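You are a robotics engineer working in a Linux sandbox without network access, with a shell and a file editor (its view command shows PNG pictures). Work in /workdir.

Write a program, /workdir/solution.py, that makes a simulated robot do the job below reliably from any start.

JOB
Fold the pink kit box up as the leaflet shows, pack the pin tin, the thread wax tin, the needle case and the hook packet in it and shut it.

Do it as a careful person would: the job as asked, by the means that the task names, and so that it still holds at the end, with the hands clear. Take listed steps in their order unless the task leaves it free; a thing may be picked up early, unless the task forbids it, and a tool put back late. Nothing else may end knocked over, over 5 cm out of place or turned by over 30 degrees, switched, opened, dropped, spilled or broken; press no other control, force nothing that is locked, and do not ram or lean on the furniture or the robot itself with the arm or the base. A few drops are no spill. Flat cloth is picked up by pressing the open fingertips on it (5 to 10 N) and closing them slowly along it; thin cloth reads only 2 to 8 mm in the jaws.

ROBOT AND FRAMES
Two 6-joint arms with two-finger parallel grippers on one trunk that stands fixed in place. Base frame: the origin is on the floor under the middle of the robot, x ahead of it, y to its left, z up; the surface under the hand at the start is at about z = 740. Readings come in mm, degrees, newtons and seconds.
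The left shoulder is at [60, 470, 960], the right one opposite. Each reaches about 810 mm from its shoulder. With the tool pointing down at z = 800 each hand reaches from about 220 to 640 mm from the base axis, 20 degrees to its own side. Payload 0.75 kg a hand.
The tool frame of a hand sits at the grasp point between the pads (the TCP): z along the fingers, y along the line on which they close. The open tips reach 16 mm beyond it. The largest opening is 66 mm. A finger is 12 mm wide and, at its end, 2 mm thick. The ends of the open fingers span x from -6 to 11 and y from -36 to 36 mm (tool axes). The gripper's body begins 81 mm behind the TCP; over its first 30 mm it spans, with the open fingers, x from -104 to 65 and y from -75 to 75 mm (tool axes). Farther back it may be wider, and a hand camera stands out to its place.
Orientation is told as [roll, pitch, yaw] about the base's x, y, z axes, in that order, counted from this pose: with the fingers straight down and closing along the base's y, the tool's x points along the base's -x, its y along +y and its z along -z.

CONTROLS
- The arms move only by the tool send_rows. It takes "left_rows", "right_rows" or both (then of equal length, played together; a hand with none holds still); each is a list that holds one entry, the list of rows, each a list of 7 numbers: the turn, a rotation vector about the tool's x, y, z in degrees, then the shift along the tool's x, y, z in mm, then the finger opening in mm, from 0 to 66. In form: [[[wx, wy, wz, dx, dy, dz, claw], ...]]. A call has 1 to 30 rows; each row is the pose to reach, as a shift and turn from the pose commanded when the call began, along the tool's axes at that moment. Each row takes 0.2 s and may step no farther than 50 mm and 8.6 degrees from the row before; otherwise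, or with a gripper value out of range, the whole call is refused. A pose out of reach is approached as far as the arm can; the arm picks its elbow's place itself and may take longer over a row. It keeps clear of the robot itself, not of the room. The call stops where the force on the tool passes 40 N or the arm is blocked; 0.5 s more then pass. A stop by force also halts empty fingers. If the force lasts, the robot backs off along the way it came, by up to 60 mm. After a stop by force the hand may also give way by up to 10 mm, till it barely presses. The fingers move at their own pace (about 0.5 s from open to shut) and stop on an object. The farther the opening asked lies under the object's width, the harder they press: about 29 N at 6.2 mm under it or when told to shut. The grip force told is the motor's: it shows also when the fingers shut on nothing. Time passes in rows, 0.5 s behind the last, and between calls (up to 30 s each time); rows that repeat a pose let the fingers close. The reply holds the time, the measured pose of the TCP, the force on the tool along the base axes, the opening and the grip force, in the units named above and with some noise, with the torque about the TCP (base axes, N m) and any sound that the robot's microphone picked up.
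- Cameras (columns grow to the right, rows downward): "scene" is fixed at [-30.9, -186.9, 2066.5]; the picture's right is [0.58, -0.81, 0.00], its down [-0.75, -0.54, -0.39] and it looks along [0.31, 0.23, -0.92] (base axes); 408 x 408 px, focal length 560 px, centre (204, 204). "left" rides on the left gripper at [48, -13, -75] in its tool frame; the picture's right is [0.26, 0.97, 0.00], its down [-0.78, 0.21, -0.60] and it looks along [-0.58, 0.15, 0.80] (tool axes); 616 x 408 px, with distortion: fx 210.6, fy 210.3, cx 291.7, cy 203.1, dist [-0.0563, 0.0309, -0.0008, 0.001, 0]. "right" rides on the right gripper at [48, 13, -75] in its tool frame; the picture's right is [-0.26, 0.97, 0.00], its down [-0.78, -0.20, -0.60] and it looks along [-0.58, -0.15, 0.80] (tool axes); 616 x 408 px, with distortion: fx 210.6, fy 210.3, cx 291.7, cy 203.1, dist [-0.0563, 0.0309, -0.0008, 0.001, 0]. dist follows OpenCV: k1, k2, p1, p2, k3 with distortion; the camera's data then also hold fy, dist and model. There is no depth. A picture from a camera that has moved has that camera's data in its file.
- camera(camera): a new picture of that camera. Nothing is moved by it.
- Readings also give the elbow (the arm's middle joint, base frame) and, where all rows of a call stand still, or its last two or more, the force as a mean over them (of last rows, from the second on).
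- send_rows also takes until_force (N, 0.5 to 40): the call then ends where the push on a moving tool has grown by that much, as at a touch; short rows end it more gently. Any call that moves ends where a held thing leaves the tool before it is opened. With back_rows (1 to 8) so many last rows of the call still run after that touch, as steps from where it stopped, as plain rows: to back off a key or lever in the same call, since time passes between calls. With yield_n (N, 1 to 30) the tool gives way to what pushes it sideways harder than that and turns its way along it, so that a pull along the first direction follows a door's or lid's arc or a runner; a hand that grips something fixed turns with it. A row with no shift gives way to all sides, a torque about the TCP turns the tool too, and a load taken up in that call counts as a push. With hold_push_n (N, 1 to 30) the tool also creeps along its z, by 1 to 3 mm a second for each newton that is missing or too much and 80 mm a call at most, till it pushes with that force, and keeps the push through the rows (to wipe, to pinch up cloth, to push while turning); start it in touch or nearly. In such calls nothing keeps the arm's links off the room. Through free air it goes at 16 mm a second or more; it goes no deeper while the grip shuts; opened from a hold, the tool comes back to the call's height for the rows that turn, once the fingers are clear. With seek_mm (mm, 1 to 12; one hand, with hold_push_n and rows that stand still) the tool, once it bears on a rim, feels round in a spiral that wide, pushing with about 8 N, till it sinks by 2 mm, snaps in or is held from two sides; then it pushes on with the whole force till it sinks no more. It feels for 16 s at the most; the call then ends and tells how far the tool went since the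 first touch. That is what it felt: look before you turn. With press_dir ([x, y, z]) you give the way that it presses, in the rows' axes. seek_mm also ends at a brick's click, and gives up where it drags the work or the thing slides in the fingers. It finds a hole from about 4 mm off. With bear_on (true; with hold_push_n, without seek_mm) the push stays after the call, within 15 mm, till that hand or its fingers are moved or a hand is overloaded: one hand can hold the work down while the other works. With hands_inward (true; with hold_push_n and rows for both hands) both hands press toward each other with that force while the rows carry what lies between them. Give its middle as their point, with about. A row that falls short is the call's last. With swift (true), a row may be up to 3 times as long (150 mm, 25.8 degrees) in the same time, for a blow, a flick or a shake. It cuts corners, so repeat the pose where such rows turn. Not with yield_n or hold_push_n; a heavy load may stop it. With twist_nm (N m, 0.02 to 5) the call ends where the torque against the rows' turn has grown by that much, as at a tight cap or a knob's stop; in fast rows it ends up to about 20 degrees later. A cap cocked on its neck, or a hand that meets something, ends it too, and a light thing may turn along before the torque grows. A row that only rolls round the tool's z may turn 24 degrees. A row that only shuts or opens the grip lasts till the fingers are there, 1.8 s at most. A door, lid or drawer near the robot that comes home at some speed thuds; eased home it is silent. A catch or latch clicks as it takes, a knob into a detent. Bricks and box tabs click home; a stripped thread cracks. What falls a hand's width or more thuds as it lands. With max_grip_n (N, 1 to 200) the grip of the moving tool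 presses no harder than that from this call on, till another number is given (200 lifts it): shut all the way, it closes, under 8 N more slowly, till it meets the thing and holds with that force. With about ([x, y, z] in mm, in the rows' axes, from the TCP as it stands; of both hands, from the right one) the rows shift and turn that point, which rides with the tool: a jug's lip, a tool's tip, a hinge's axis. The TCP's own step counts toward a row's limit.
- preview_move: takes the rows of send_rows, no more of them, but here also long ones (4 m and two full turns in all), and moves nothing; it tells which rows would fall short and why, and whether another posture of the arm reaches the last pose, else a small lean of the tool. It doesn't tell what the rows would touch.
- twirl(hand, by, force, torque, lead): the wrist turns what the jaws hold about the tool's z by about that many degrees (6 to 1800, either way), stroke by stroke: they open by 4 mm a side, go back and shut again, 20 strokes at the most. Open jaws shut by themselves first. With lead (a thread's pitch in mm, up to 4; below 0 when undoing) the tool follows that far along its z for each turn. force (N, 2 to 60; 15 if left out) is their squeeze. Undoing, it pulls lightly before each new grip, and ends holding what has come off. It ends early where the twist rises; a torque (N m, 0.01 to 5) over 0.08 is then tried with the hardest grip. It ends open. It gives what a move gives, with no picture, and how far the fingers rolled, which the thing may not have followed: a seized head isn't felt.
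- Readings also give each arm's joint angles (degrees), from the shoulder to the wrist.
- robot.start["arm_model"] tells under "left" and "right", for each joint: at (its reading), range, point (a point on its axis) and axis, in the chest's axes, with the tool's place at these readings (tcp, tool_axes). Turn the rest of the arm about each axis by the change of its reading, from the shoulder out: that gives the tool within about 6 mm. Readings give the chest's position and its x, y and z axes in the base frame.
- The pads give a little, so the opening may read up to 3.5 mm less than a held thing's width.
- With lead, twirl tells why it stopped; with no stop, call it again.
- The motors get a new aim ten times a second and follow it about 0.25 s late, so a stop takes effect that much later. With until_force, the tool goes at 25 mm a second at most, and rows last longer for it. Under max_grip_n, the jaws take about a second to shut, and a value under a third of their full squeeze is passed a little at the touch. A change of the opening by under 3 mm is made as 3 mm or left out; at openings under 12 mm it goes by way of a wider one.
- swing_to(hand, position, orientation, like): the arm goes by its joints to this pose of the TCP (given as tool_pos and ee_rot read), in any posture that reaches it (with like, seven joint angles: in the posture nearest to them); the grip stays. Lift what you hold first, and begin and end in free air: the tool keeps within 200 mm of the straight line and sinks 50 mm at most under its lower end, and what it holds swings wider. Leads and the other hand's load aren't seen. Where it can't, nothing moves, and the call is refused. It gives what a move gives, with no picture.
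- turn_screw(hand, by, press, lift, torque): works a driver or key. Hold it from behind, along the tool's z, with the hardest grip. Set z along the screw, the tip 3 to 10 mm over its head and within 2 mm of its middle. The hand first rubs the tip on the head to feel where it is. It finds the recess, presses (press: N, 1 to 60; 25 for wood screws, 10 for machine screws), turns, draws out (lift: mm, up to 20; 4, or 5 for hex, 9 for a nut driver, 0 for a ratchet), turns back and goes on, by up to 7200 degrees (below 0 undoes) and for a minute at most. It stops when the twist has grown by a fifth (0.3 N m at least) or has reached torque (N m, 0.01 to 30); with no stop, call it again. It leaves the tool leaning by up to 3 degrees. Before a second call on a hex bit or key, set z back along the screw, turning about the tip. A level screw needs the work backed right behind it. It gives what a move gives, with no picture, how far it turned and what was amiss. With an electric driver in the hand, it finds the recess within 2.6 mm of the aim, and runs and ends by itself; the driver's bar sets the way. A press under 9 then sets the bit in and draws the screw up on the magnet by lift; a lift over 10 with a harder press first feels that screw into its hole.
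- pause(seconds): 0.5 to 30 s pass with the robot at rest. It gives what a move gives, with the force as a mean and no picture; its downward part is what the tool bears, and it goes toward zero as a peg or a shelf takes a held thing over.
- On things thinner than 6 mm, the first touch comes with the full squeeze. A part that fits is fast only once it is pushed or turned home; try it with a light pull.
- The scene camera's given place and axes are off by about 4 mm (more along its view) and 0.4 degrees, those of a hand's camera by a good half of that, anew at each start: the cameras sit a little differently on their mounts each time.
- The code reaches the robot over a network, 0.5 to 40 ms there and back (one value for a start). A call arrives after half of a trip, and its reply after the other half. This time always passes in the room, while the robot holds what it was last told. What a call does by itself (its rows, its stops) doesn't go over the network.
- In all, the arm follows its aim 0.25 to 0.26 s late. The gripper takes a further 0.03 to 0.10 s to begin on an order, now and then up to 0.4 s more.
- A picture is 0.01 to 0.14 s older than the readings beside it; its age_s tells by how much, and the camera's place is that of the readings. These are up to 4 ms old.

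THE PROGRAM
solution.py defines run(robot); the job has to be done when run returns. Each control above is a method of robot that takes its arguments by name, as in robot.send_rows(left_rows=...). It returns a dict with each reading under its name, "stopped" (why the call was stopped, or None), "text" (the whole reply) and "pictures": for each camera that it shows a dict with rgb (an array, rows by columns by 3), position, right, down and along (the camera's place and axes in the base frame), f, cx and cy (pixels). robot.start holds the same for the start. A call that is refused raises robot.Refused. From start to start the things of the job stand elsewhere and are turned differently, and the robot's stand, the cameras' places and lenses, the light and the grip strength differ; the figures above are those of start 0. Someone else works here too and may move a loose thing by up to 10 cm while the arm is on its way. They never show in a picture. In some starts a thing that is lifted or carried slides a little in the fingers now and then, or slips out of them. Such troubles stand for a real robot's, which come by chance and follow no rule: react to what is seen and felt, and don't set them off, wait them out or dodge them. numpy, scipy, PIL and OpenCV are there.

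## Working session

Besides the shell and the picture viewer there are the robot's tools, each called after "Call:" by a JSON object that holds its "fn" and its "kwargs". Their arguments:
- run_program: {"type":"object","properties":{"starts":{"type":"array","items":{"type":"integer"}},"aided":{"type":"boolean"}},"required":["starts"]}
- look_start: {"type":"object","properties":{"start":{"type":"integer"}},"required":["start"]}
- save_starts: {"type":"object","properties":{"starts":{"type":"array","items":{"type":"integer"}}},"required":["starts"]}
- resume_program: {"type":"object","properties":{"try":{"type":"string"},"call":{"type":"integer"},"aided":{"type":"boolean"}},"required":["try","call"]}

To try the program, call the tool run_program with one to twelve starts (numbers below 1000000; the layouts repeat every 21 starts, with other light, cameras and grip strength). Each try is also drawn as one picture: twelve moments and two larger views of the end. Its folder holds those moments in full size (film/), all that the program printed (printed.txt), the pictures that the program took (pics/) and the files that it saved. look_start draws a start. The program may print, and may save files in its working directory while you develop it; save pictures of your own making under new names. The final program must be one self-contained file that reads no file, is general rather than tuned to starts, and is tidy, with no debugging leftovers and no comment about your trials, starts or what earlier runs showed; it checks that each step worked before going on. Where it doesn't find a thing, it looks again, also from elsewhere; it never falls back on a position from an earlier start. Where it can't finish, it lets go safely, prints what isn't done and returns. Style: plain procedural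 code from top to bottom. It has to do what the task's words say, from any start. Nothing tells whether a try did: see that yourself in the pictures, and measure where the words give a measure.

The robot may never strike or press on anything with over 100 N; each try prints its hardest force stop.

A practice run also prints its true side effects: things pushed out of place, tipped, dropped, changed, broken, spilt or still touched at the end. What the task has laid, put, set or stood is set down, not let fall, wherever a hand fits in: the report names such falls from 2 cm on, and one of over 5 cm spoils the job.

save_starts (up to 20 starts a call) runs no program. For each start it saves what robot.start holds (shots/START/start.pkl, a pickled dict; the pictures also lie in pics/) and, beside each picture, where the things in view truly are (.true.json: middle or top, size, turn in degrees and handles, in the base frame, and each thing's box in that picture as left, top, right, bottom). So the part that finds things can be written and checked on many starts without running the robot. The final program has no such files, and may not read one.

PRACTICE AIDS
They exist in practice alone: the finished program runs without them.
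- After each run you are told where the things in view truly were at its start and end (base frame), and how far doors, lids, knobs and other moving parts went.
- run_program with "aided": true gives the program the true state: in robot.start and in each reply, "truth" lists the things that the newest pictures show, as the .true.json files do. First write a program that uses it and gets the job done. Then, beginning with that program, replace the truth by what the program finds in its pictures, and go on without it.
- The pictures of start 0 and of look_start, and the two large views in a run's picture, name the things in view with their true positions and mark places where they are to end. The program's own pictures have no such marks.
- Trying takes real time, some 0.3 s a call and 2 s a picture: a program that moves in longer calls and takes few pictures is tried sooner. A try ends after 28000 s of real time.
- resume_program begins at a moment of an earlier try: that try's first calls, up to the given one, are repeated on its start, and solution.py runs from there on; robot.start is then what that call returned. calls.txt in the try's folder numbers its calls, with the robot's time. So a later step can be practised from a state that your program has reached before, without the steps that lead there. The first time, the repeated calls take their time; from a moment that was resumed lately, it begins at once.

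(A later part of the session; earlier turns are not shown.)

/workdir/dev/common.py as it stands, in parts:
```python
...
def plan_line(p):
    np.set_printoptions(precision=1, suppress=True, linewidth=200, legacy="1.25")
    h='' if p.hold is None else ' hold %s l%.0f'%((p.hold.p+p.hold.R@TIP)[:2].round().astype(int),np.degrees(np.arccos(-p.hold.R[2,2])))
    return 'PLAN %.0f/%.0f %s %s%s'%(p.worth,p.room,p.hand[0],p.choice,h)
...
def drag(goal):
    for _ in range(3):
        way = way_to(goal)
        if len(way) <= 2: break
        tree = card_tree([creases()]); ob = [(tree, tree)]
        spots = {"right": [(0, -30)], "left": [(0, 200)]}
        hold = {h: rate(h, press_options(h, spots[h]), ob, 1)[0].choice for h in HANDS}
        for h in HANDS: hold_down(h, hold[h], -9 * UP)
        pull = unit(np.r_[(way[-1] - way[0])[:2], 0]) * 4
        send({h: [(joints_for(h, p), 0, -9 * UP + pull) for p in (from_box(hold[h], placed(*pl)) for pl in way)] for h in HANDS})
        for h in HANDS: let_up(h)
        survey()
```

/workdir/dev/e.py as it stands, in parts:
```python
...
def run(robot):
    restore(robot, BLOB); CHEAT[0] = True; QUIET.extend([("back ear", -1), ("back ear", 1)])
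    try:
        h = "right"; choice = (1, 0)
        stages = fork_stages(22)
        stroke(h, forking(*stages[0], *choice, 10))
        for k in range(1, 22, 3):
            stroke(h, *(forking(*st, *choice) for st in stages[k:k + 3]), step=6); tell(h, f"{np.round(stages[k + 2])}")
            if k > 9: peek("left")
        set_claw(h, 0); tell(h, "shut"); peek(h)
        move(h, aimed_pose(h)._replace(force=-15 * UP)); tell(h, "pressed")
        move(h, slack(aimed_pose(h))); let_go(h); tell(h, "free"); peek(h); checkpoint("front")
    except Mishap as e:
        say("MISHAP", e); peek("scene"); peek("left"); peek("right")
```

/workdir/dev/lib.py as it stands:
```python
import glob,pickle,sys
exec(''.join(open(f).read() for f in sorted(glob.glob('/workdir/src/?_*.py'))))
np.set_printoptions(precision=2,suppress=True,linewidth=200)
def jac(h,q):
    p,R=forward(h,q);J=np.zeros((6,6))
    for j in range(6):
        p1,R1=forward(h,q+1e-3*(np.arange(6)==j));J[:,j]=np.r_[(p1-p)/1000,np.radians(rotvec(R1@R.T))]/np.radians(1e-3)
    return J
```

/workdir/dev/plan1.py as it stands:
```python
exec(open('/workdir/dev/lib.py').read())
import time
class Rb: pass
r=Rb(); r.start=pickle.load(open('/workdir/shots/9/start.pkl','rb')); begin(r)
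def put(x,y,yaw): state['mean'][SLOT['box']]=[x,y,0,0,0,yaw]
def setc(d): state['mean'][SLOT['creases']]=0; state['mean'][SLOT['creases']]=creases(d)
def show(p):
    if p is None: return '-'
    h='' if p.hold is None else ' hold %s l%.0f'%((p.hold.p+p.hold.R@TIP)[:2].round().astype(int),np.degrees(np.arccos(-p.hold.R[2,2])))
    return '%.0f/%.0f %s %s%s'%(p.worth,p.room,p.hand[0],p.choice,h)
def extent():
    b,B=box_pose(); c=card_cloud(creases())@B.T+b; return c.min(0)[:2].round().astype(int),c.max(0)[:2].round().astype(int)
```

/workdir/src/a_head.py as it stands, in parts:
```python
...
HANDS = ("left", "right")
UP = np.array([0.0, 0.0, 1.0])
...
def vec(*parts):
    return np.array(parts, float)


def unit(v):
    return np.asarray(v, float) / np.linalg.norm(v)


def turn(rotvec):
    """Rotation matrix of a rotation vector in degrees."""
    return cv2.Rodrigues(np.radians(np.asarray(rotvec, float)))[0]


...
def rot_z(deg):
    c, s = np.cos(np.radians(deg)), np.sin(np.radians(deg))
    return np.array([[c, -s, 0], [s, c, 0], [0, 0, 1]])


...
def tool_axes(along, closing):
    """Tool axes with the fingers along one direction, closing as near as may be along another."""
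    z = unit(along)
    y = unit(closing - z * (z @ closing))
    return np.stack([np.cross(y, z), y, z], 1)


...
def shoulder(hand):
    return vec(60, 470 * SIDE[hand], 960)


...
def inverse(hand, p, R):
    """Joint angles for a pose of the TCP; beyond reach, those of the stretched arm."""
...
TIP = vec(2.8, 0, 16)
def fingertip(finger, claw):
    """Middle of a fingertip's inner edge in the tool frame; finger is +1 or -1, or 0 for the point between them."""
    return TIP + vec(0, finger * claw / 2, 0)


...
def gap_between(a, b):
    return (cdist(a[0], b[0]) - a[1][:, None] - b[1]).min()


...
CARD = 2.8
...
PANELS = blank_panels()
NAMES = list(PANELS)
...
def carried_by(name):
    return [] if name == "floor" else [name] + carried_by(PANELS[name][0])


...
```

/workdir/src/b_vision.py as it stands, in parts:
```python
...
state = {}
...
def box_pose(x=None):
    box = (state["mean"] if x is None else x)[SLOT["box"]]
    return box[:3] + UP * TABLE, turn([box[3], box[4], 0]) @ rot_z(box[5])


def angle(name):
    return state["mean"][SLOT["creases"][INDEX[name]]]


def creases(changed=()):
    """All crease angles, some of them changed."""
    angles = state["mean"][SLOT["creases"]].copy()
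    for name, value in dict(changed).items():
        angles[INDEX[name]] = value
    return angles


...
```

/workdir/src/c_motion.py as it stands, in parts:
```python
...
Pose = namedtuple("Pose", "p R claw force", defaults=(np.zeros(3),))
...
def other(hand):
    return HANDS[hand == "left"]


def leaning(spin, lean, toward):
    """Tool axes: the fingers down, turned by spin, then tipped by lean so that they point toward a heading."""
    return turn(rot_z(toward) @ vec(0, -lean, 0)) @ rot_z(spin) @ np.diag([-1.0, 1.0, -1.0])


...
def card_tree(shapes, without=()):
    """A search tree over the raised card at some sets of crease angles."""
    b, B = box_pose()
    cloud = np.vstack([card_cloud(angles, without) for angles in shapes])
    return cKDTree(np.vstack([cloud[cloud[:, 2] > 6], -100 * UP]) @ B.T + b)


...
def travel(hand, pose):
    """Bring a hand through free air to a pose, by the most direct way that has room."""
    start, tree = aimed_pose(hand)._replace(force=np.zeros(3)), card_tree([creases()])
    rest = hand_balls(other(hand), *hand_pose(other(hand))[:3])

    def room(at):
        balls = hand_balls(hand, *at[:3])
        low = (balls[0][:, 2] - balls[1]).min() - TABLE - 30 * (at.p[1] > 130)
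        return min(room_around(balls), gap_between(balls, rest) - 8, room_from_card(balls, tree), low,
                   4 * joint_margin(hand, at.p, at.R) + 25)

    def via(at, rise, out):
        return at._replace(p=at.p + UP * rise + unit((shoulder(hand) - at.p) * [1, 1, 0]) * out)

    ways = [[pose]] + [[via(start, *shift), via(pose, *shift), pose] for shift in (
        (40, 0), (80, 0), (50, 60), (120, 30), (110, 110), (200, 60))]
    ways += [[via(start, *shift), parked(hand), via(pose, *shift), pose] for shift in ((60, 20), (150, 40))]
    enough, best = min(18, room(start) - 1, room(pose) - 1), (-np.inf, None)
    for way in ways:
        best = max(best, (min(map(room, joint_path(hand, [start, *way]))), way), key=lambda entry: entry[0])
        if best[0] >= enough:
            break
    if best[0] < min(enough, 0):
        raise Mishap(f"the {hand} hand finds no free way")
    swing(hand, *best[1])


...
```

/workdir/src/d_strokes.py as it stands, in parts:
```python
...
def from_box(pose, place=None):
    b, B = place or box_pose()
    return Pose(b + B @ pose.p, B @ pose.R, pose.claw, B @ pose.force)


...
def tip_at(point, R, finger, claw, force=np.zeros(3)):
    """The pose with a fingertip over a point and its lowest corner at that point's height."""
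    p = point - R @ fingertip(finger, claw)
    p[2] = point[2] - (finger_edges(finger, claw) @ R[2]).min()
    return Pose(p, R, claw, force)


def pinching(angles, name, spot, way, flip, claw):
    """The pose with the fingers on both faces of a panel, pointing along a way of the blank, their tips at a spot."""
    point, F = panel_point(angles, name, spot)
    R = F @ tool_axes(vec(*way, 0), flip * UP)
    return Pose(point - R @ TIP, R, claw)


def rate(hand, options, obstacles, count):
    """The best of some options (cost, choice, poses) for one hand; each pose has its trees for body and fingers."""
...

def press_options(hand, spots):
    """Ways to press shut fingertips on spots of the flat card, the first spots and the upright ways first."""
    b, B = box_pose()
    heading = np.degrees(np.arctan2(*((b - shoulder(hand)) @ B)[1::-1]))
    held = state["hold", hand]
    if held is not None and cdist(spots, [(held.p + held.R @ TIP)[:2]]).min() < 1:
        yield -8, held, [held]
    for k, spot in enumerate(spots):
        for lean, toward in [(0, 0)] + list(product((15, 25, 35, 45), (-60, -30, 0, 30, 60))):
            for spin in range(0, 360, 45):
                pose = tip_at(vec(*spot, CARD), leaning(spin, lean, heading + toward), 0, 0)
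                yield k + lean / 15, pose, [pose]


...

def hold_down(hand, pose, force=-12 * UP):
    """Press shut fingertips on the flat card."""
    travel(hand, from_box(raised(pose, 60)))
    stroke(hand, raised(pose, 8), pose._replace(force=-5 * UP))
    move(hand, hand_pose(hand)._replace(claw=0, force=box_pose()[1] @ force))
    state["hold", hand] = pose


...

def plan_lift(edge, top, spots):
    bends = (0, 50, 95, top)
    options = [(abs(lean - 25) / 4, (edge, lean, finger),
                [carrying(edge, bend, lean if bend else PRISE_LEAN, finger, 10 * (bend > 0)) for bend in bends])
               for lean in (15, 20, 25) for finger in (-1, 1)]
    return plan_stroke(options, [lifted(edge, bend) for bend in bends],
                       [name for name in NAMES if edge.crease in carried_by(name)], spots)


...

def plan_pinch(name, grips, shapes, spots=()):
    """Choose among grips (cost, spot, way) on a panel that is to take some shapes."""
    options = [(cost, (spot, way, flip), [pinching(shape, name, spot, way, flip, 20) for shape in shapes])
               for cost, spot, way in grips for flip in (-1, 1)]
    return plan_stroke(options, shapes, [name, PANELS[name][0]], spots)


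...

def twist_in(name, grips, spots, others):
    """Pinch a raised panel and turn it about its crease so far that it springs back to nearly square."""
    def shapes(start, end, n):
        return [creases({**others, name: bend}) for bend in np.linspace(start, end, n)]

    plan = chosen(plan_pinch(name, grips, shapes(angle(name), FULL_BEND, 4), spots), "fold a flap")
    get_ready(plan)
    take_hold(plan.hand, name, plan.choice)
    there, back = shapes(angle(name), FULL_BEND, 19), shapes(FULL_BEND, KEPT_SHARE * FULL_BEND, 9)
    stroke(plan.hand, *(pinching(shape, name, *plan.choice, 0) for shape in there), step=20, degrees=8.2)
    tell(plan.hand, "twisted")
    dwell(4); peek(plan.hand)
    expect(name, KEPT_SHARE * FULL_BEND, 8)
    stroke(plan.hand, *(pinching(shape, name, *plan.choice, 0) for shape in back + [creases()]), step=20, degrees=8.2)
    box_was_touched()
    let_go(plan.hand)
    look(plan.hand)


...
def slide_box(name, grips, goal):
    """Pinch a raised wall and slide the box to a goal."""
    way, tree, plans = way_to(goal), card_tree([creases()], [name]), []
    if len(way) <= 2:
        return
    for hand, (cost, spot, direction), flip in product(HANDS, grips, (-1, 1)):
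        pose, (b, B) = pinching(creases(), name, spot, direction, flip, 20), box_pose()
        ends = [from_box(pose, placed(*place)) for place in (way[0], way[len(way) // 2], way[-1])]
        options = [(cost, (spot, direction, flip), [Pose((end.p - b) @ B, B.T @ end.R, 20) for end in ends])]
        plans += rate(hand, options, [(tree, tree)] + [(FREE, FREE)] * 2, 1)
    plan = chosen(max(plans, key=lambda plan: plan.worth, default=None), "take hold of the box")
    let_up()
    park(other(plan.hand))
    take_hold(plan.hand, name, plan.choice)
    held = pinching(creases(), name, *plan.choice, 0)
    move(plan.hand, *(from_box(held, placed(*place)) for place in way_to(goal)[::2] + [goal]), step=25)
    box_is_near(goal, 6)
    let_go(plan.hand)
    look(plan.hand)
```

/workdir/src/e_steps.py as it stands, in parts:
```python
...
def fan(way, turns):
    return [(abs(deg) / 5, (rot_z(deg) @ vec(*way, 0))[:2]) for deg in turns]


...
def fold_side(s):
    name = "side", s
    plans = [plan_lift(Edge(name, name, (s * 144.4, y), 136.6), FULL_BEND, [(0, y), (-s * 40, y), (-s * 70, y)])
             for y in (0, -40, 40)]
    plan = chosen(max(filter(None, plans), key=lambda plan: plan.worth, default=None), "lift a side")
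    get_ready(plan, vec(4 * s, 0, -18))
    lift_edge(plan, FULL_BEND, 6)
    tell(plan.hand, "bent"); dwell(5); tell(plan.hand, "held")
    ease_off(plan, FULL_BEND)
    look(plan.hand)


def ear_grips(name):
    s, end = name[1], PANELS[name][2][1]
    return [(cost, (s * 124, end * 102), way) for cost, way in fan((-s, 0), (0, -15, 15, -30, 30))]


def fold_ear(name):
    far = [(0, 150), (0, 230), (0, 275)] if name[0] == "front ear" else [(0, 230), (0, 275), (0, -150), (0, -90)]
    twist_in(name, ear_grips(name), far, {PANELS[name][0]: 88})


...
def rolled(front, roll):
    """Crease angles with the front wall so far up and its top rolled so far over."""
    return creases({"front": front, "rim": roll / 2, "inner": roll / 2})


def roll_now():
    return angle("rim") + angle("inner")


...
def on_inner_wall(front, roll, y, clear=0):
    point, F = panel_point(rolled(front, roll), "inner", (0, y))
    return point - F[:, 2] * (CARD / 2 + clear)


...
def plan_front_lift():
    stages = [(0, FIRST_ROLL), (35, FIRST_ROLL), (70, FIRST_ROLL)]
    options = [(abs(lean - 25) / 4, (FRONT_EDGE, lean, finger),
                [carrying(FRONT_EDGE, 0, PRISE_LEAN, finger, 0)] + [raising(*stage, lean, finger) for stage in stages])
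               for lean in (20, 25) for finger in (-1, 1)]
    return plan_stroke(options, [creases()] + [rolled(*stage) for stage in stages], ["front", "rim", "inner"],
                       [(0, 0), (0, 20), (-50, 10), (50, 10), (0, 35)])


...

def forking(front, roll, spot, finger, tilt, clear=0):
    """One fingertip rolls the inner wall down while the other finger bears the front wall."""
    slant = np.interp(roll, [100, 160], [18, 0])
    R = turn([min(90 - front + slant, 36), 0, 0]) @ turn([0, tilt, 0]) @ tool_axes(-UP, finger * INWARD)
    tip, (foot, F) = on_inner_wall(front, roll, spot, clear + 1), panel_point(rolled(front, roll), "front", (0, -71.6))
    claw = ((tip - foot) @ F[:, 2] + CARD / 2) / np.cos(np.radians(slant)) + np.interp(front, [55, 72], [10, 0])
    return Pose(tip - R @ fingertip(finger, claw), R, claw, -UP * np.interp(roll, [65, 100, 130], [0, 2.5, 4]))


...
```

View /workdir/view/a.png

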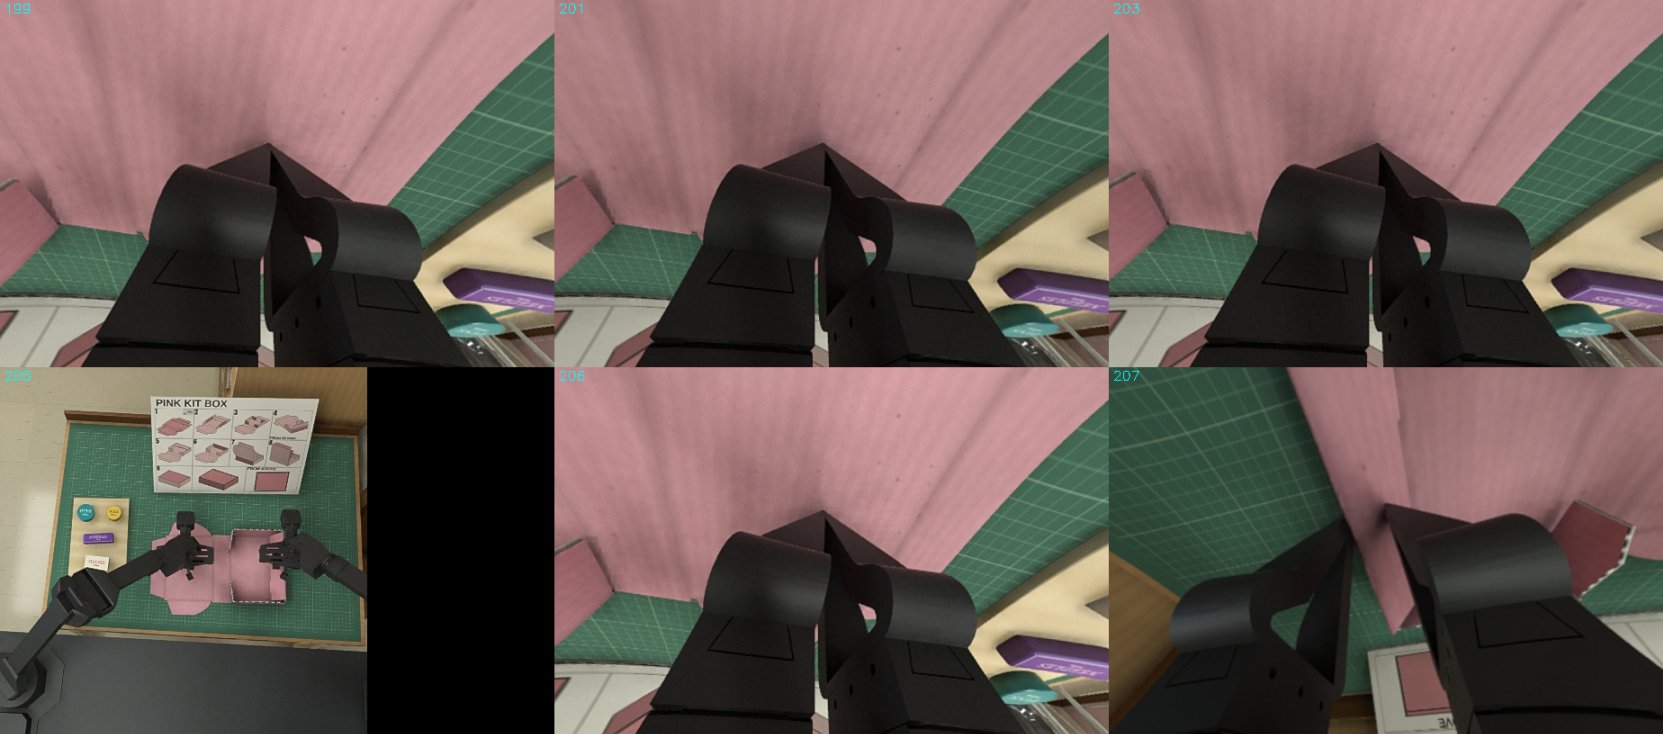

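```bash
cd /workdir; python3 - <<'EOF'
p='src/d_strokes.py'; s=open(p).read()
a=s.index('def press_options'); b=s.index('def hold_down')
s=s[:a]+'''def presses(*spots):
    """Ways to press shut fingertips on spots of the flat card, the first spots and the upright ways first."""
    def options(hand):
        (b, B), held = box_pose(), state["hold", hand]
        heading = np.degrees(np.arctan2(*((b - shoulder(hand)) @ B)[1::-1]))
        if held is not None and cdist(spots, [(held.p + held.R @ TIP)[:2]]).min() < 1:
            yield -8, held, [held]
        for k, spot in enumerate(spots):
            for lean, toward in [(0, 0)] + list(product((15, 25, 35, 45), (-60, -30, 0, 30, 60))):
                for spin in range(0, 360, 45):
                    pose = tip_at(vec(*spot, CARD), leaning(spin, lean, heading + toward), 0, 0)
                    yield k + lean / 15, pose, [pose]

    return options


def plan_stroke(options, shapes, touched, holds=None, held=()):
    """Choose a hand and an option, and for the other hand one of its ways to hold the box."""
    obstacles = [(card_tree([shape]), card_tree([shape], touched)) for shape in shapes]
    swept, plans = [(card_tree([creases(), *shapes]), card_tree([creases(), *shapes], held))], []
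    for hand in HANDS:
        works = rate(hand, options, obstacles, 16)
        if holds is None:
            plans += works
        elif works:
            for work, hold in product(works, rate(other(hand), holds(other(hand)), swept, 150)):
                room = min(work.room, hold.room, 0.7 * gap_between(work.balls, hold.balls))
                cost = work.room - work.worth + hold.room - hold.worth
                plans.append(work._replace(worth=room - cost, room=room, hold=hold.choice))
    return best(plans)


def best(plans):
    return max(filter(None, plans), key=lambda plan: plan.worth, default=None)


'''+s[b:]
s=s.replace("def plan_lift(edge, top, spots):","def plan_lift(edge, top, holds):").replace("carried_by(name)], spots)","carried_by(name)], holds)")
s=s.replace("def plan_pinch(name, grips, shapes, spots=()):","def plan_pinch(name, grips, shapes, holds=None):").replace("[name, PANELS[name][0]], spots)","[name, PANELS[name][0]], holds)")
s=s.replace("def twist_in(name, grips, spots, others):","def twist_in(name, grips, holds, others):").replace("FULL_BEND, 4), spots)","FULL_BEND, 4), holds)")
s=s.replace("max(plans, key=lambda plan: plan.worth, default=None), \"take","best(plans), \"take")
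open(p,'w').write(s)
p='src/c_motion.py'; s=open(p).read()
s=s.replace("enough, best = min(18, room(start) - 1, room(pose) - 1), (-np.inf, None)","enough, widest = min(18, room(start) - 1, room(pose) - 1), (-np.inf, None)").replace("best = max(best,","widest = max(widest,").replace("best[0]","widest[0]").replace("*best[1]","*widest[1]")
open(p,'w').write(s)
p='src/e_steps.py'; s=open(p).read()
s=s.replace("FULL_BEND, [(0, y), (-s * 40, y), (-s * 70, y)])","FULL_BEND, presses((0, y), (-s * 40, y), (-s * 70, y)))")
s=s.replace("max(filter(None, plans), key=lambda plan: plan.worth, default=None)","best(plans)")
s=s.replace("ear_grips(name), far,","ear_grips(name), presses(*far),")
s=s.replace("[(0, 0), (0, 20), (-50, 10), (50, 10), (0, 35)])","presses((0, 0), (0, 20), (-50, 10), (50, 10), (0, 35)))")
s=s[:s.index('def forking')]
s+='''def spanning(tip, other_tip, along, finger, force):
    """The pose with one fingertip at a point and the other at another, pointing as near as may be along a way."""
    across, claw = unit(tip - other_tip), np.linalg.norm(tip - other_tip)
    R = tool_axes(along - across * (across @ along), finger * across)
    return Pose(tip - R @ fingertip(finger, claw), R, claw, force)


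def rolling(s, finger, steps):
    """One fingertip rolls the inner wall down. The other first presses side s upright, so that its ear fits
    under the wall top, and then goes round the corner to close the roll against the front wall."""
    keys = np.array([
        # front, roll, the tip's x, the other tip from it (bearing, distance, rise), lean, push down and on the side
        (angle("front"), roll_now(), 68, 17, 54, -19, 22, 0, 0),
        (50, 75, 68, 17, 54, -19, 15, 1, 0),
        (62, 92, 68, 17, 54, -19, 8, 2, 0),
        (66, 95, 45, 17, 54, -19, 8, 2, 1.5),
        (90, 100, 46, 10, 52, -14, 4, 3, 1.5),
        (92, 125, 46, 10, 52, -3, 0, 4, 1.5),
        (90, 150, 46, 10, 52, 0, -5, 5, 1.5),
        (90, 150, 48, -15, 65, 0, -3, 5, 0),
        (90, 150, 48, -50, 65, 0, 0, 5, 0),
        (90, 150, 48, -90, 30, 0, 0, 5, 0),
        (90, 180, 48, -90, 9, 0, 0, 5, 0)])
    poses = []
    for k in np.arange(steps * (len(keys) - 1) + 1) / steps:
        front, roll, x, bearing, reach, rise, lean, down, inward = (np.interp(k, range(len(keys)), key) for key in keys.T)
        tip = on_inner_wall(front, roll, -157, 1) + vec(s * x, 0, 0)
        poses.append(spanning(tip, tip + (rot_z(bearing) @ vec(reach, 0, rise)) * [s, 1, 1], turn([lean, 0, 0]) @ -UP,
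                              finger, vec(-s * inward, 0, -down)))
    return poses, [rolled(*key[:2]) for key in keys]


def plan_roll(s):
    name = "side", -s
    upright = creases({name: 90.5})
    holds = [(cost + abs(y - 15) / 20, ((-s * 122, y), way, flip), [pinching(upright, name, (-s * 122, y), way, flip, 24)])
             for y in (15, -10, 35) for cost, way in fan((s, 0), (0, -15, 15, -30, 30, -42, 42)) for flip in (-1, 1)]
    options = [(0, (s, finger), rolling(s, finger, 1)[0]) for finger in (-1, 1)]
    return plan_stroke(options, rolling(s, 1, 1)[1], NAMES, lambda hand: holds, [name])
'''
open(p,'w').write(s)
p='dev/common.py'; s=open(p).read()
s=s.replace("press_options(h, spots[h])","presses(*spots[h])(h)")
s=s.replace("h='' if p.hold is None else ' hold %s l%.0f'","h='' if p.hold is None else ' hold '+str(p.hold) if not isinstance(p.hold, Pose) else ' hold %s l%.0f'")
open(p,'w').write(s)
p='dev/plan1.py'; s=open(p).read()
s=s.replace("h='' if p.hold is None else ' hold %s l%.0f'","h='' if p.hold is None else ' hold '+str(p.hold) if not isinstance(p.hold, Pose) else ' hold %s l%.0f'")
open(p,'w').write(s)
EOF
cat > /tmp/t.py <<'EOF'
exec(open('/workdir/dev/plan1.py').read())
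def sh(p): return '-' if p is None else '%.0f/%.0f%s'%(p.worth,p.room,p.hand[0])
base={(n,s):81 for n in ("side","front ear","back ear") for s in (-1,1)}
for place in ((360,-195,2),(360,-150,0),(387,-118,1),(360,-110,0),(400,-100,15),(350,-15,184),(380,-60,180),(400,-20,160),(400,-10,165),(400,-10,180),(370,-10,170),(360,-120,195),(370,-150,195)):
    put(*place); setc({**base,"front":40,"rim":28,"inner":28})
    print(place,[sh(plan_roll(s)) for s in (-1,1)])
put(387,-118,1); print(show(plan_roll(1)),show(plan_roll(-1)))
for p in rolling(1,1,1)[0]: print(p.p+p.R@fingertip(1,p.claw),p.p+p.R@fingertip(-1,p.claw),round(p.claw),p.R[:,2],inverse('right',*from_box(p)[:2]).round())
EOF
python3 /tmp/t.py
```

```text
(360, -195, 2) ['-', '0/6r']
(360, -150, 0) ['-10/-1r', '12/16r']
(387, -118, 1) ['-10/-1r', '7/10r']
(360, -110, 0) ['-3/6r', '14/17r']
(400, -100, 15) ['-8/-2r', '-']
(350, -15, 184) ['-', '-8/-8l']
(380, -60, 180) ['-', '12/12l']
(400, -20, 160) ['-', '7/7l']
(400, -10, 165) ['-', '3/4l']
(400, -10, 180) ['-', '16/22l']
(370, -10, 170) ['-', '8/9l']
(360, -120, 195) ['-', '-']
(370, -150, 195) ['-', '-19/-9r']
7/10 r (1, 1) hold ((-122, 15), array([ 0.97, -0.26]), -1) -10/-1 r (-1, -1) hold ((122, 35), array([-0.74, -0.67]), 1)
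[  68.   -110.14   69.21] [119.64 -94.36  50.21] 57 [-0.41  0.29 -0.87] [ 21.  51.  62.  24.  86. -89.]
[ 68.   -87.22  71.38] [119.64 -71.44  52.38] 57 [-0.38  0.16 -0.91] [ 26.  53.  55.  18.  89. -83.]
[ 68.   -65.66  65.81] [119.64 -49.87  46.81] 57 [-0.36  0.04 -0.93] [ 30.  58.  46.  12.  93. -77.]
[ 45.   -60.34  63.72] [ 96.64 -44.55  44.72] 57 [-0.36  0.04 -0.93] [ 32.  53.  56.  13.  88. -77.]
[ 46.   -35.92  50.86] [ 97.21 -26.89  36.86] 54 [-0.27  0.03 -0.96] [ 35.  53.  57.  10.  83. -68.]
[ 46.   -37.99  35.86] [ 97.21 -28.96  32.86] 52 [-0.06 -0.01 -1.  ] [ 38.  46.  71.   2.  66. -63.]
[ 46.   -47.75  25.93] [ 97.21 -38.72  25.93] 52 [ 0.01 -0.08 -1.  ] [ 40.  45.  74.  -5.  63. -59.]
[ 48.   -47.75  25.93] [110.79 -64.57  25.93] 65 [-0.01 -0.05 -1.  ] [ 37.  45.  75.  -2.  63. -38.]
[ 48.   -47.75  25.93] [ 89.78 -97.54  25.93] 65 [ 0.  0. -1.] [35. 41. 83.  0. 56. -6.]
[ 48.   -47.75  25.93] [ 48.   -77.75  25.93] 30 [ 0.  0. -1.] [37. 39. 87.  0. 54. 36.]
[ 48.  -62.5  18.9] [ 48.  -71.5  18.9] 9 [ 0.  0. -1.] [37. 39. 88.  0. 53. 36.]
```

```bash
cd /workdir; ls; wc -l src/*.py dev/*.py; cat src/a_head.py
```

```text
dev
pics
runs
shots
solution.py
src
start0
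view
  248 src/a_head.py
  299 src/b_vision.py
  214 src/c_motion.py
  320 src/d_strokes.py
   65 src/dbg.py
  157 src/e_steps.py
   55 dev/base0.py
   29 dev/cal0.py
   38 dev/cal1.py
   42 dev/common.py
   56 dev/e.py
   28 dev/kin.py
    8 dev/lib.py
    8 dev/mk.py
   12 dev/plan1.py
   15 dev/rect.py
   14 dev/servo.py
   16 dev/shape.py
   10 dev/sheet.py
   20 dev/stiff.py
  101 dev/v0.py
 1755 total
"""Fold the pink kit box, pack the four notions in it and shut it."""
from collections import namedtuple
from itertools import product

import cv2
import numpy as np
from scipy.ndimage import map_coordinates
from scipy.spatial import cKDTree
from scipy.spatial.distance import cdist
from scipy.spatial.transform import Rotation

TABLE = 740.0
HANDS = ("left", "right")
UP = np.array([0.0, 0.0, 1.0])


class Trouble(Exception):
    """A step did not work and cannot be mended."""


class Mishap(Exception):
    """A stroke went wrong and may be tried again."""


# ---------------------------------------------------------------- geometry

def vec(*parts):
    return np.array(parts, float)


def unit(v):
    return np.asarray(v, float) / np.linalg.norm(v)


def turn(rotvec):
    """Rotation matrix of a rotation vector in degrees."""
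    return cv2.Rodrigues(np.radians(np.asarray(rotvec, float)))[0]


def rotvec(R):
    return Rotation.from_matrix(R).as_rotvec(degrees=True)


def rot_y(deg):
    c, s = np.cos(np.radians(deg)), np.sin(np.radians(deg))
    return np.array([[c, 0, s], [0, 1, 0], [-s, 0, c]])


def rot_z(deg):
    c, s = np.cos(np.radians(deg)), np.sin(np.radians(deg))
    return np.array([[c, -s, 0], [s, c, 0], [0, 0, 1]])


def wrap(deg):
    return (deg + 180) % 360 - 180


def tool_axes(along, closing):
    """Tool axes with the fingers along one direction, closing as near as may be along another."""
    z = unit(along)
    y = unit(closing - z * (z @ closing))
    return np.stack([np.cross(y, z), y, z], 1)


# ---------------------------------------------------------------- the arms

SIDE = {"left": 1, "right": -1}
UPPER_ARM, ELBOW_OFFSET, FOREARM, WRIST = 300.0, 59.55, 300.0, 199.7


def shoulder(hand):
    return vec(60, 470 * SIDE[hand], 960)


def forward(hand, q):
    """Pose of the TCP at the six joint angles q."""
    s = -SIDE[hand]
    upper = rot_z(s * q[0]) @ rot_y(q[1])
    fore = upper @ rot_y(q[2])
    R = fore @ rot_z(s * q[3]) @ rot_y(q[4]) @ rot_z(s * q[5])
    return shoulder(hand) + upper @ vec(ELBOW_OFFSET, 0, UPPER_ARM) + FOREARM * fore[:, 2] + WRIST * R[:, 2], R


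def inverse(hand, p, R):
    """Joint angles for a pose of the TCP; beyond reach, those of the stretched arm."""
    s = -SIDE[hand]
    w = p - WRIST * R[:, 2] - shoulder(hand)
    upper, offset = np.hypot(UPPER_ARM, ELBOW_OFFSET), np.arctan2(ELBOW_OFFSET, UPPER_ARM)
    bend = np.arccos(np.clip((w @ w - upper ** 2 - FOREARM ** 2) / (2 * upper * FOREARM), -1, 1))
    lift = np.arctan2(np.hypot(w[0], w[1]), w[2]) - np.arctan2(FOREARM * np.sin(bend), upper + FOREARM * np.cos(bend))
    waist, lift, elbow = np.degrees([np.arctan2(w[1], w[0]), lift - offset, bend + offset])
    M = (rot_z(waist) @ rot_y(lift + elbow)).T @ R
    roll, pitch, spin = np.degrees([np.arctan2(M[1, 2], M[0, 2]), np.arccos(np.clip(M[2, 2], -1, 1)),
                                    np.arctan2(M[2, 1], -M[2, 0])])
    return vec(s * waist, lift, elbow, s * roll, pitch, s * spin)


def joint_margin(hand, p, R):
    """Degrees by which a pose stays inside the joint ranges and away from the arm's singular postures."""
    q = inverse(hand, p, R)
    return min(68 - q[1], (q[2] - 42) / 2, 170 - q[2], 170 - abs(q[3]), q[4] - 10, 124 - q[4], 172 - abs(q[5]))


# ---------------------------------------------------------------- the hands

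TIP = vec(2.8, 0, 16)


def fingertip(finger, claw):
    """Middle of a fingertip's inner edge in the tool frame; finger is +1 or -1, or 0 for the point between them."""
    return TIP + vec(0, finger * claw / 2, 0)


def finger_edges(finger, claw):
    """Points along the four long edges of a finger, or of both."""
    tip = np.array([(-2, 0, 16), (7.5, 0, 16), (-2, 2.3, 16), (7.5, 2.3, 16)])
    root = np.array([(-23, 3, -44), (27, 3, -44), (-20, 27, -44), (22, 27, -44)])
    points = (tip + (root - tip) * np.linspace(0, 1, 61)[:, None, None]).reshape(-1, 3) + vec(0, claw / 2, 0)
    return np.vstack([points * [1, s, 1] for s in ([finger] if finger else [-1, 1])])


FINGER_BALLS = np.array([(2.8, 1.5, 12, 5), (2.8, 4, 0, 9), (8, 8, -15, 11), (-4, 8, -15, 11), (14, 14, -38, 16),
                         (-12, 14, -38, 16), (8, 15, -60, 18), (-8, 15, -60, 18)])
BODY_BALLS = np.array([(x, y, -82, 20) for x in (-10, 10) for y in (-62, -35, 0, 35, 62)] + [
    (-12, 0, -113, 33), (-55, 0, -120, 16), (-80, 0, -115, 30), (-100, 0, -112, 31), (50, 13, -79, 18),
    (50, -13, -79, 18), (0, 0, -150, 38), (0, 0, -195, 40)])
FINGERS = 2 * len(FINGER_BALLS)


def hand_balls(hand, p, R, claw):
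    """Centres and radii of balls that cover the fingers (they come first), the gripper and the forearm."""
    finger = FINGER_BALLS + [0, claw / 2, 0, 0]
    balls = np.vstack([finger, finger * [1, -1, 1, 1], BODY_BALLS])
    q = inverse(hand, p, R)
    forearm = rot_z(-SIDE[hand] * q[0]) @ rot_y(q[1] + q[2])[:, 2]
    return (np.vstack([balls[:, :3] @ R.T + p, p - WRIST * R[:, 2] - np.outer([50, 100, 150, 200], forearm)]),
            np.r_[balls[:, 3], 32, 32, 35, 35])


def gap_between(a, b):
    return (cdist(a[0], b[0]) - a[1][:, None] - b[1]).min()


# ---------------------------------------------------------------- the blank

CARD = 2.8


def both_halves(half):
    return half + [(-x, y) for x, y in half[::-1]]


def blank_panels():
    """Each panel's parent, a point of its crease, its direction from the crease and its outline, lying flat.

    The box frame has its origin under the middle of the floor and its y toward the lid."""
    panels = {
        "floor": (None, None, None, both_halves([(96.4, -71.6), (96.4, 71.6)])),
        "front": ("floor", (0, -71.6), (0, -1), both_halves([(96.4, -119.7), (96.4, -71.6)])),
        "rim": ("front", (0, -119.7), (0, -1), both_halves([(94.2, -126.4), (94.6, -119.7)])),
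        "inner": ("rim", (0, -126.4), (0, -1), both_halves(
            [(36, -170.9), (37.7, -173.7), (69.8, -173.7), (71.5, -170.9), (91.4, -170.9), (94.2, -126.4)])),
        "back": ("floor", (0, 71.6), (0, 1), both_halves([(96.4, 71.6), (96.4, 119.7)])),
        "lid": ("back", (0, 119.7), (0, 1), both_halves([(92, 119.7), (92, 252.7)])),
        "flap": ("lid", (0, 252.7), (0, 1), both_halves([(87.8, 252.7), (76.3, 292.2)]))}
    pairs = {
        "side": ("floor", (96.4, 0), (1, 0), [(96.4, -68.3), (144.4, -68.3), (144.4, 68.3), (96.4, 68.3)]),
        "front ear": ("side", (0, -68.3), (0, -1),
                      [(99.7, -126.6), (133, -126.6), (142.9, -106.7), (142.9, -68.3), (99.7, -68.3)]),
        "back ear": ("side", (0, 68.3), (0, 1),
                     [(99.7, 68.3), (142.9, 68.3), (142.9, 103.3), (133, 122.6), (99.7, 122.6)]),
        "wing": ("lid", (92, 0), (1, 0),
                 [(92, 124.3), (102, 127.5), (109.5, 132.7), (116, 140), (132.2, 171), (132.2, 229.6), (92, 245.8)])}
    for s in (-1, 1):
        for name, (parent, crease, way, outline) in pairs.items():
            panels[name, s] = ((parent, s) if parent in pairs else parent, (s * crease[0], crease[1]),
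                               (s * way[0], way[1]), [(s * x, y) for x, y in outline][::s])
    return panels


PANELS = blank_panels()
NAMES = list(PANELS)
INDEX = {name: i for i, name in enumerate(NAMES)}


def blank_samples():
    """A map of the flat blank (half millimetres), and points with tangents along every panel's outline."""
    layout = np.full((1000, 640), -1, np.int16)
    rows = []
    for i, name in enumerate(NAMES):
        outline = np.array(PANELS[name][3], float)
        cv2.fillPoly(layout, [np.round((outline + [160, 190]) * 32).astype(np.int32)], i, shift=4)
        for a, b in zip(outline, np.roll(outline, -1, 0)):
            n = max(1, int(np.linalg.norm(b - a) / 2))
            rows += [(i, *(a + (b - a) * (k + 0.5) / n), 0, *unit(b - a), 0) for k in range(n)]
    rows = np.array(rows)
    return layout, rows[:, 0].astype(int), rows[:, 1:4], rows[:, 4:7]


def carried_by(name):
    return [] if name == "floor" else [name] + carried_by(PANELS[name][0])


LAYOUT, EDGE_PANEL, EDGE_POINT, EDGE_TANGENT = blank_samples()
MOVED_BY = np.array([[crease in carried_by(name) for crease in NAMES] for name in NAMES])


def panel_frames(angles):
    """For each panel the turn and shift that take it from the flat blank to its place in the box frame."""
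    R, t = np.zeros((len(NAMES), 3, 3)), np.zeros((len(NAMES), 3))
    R[0], t[0] = np.eye(3), UP * CARD / 2
    for i in range(1, len(NAMES)):
        parent, crease, way, _ = PANELS[NAMES[i]]
        j, fold, c = INDEX[parent], turn(vec(way[1], -way[0], 0) * angles[i]), vec(*crease, 0)
        R[i], t[i] = R[j] @ fold, t[j] + R[j] @ (c - fold @ c)
    return R, t


def panel_at(x, y):
    """Number of the panel at points of the flat blank, or -1."""
    return LAYOUT[np.clip((y + 190) * 2 + 0.5, 0, 999).astype(int), np.clip((x + 160) * 2 + 0.5, 0, 639).astype(int)]


def cast(frames, origin, rays):
    """How far along each ray it first meets the card (inf where it does not)."""
    depth = np.full(len(rays), np.inf)
    for i, (R, t) in enumerate(zip(*frames)):
        o, d = (origin - t) @ R, rays @ R
        for face in (-CARD / 2, CARD / 2):
            k = (face - o[2]) / np.where(abs(d[:, 2]) < 1e-9, 1e-9, d[:, 2])
            hit = (panel_at(o[0] + k * d[:, 0], o[1] + k * d[:, 1]) == i) & (k > 0)
            depth = np.where(hit, np.minimum(depth, k), depth)
    return depth


def card_cloud(angles, without=()):
    """Points that cover the card, but for some panels, in the box frame."""
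    x, y = (grid.ravel() for grid in np.meshgrid(np.arange(-144, 145, 6.0), np.arange(-170, 292, 6.0)))
    panel = np.r_[panel_at(x, y), EDGE_PANEL[::2]]
    keep = ~np.isin(panel, [-1] + [INDEX[name] for name in without])
    R, t = panel_frames(angles)
    return np.einsum("nij,nj->ni", R[panel[keep]], np.vstack([np.c_[x, y, 0 * x], EDGE_POINT[::2]])[keep]) + t[panel[keep]]


def panel_point(angles, name, spot):
    """Where a spot of the flat blank lies in the box frame, and the axes of its panel."""
    R, t = (part[INDEX[name]] for part in panel_frames(angles))
    return R @ vec(*spot, 0) + t, R
```

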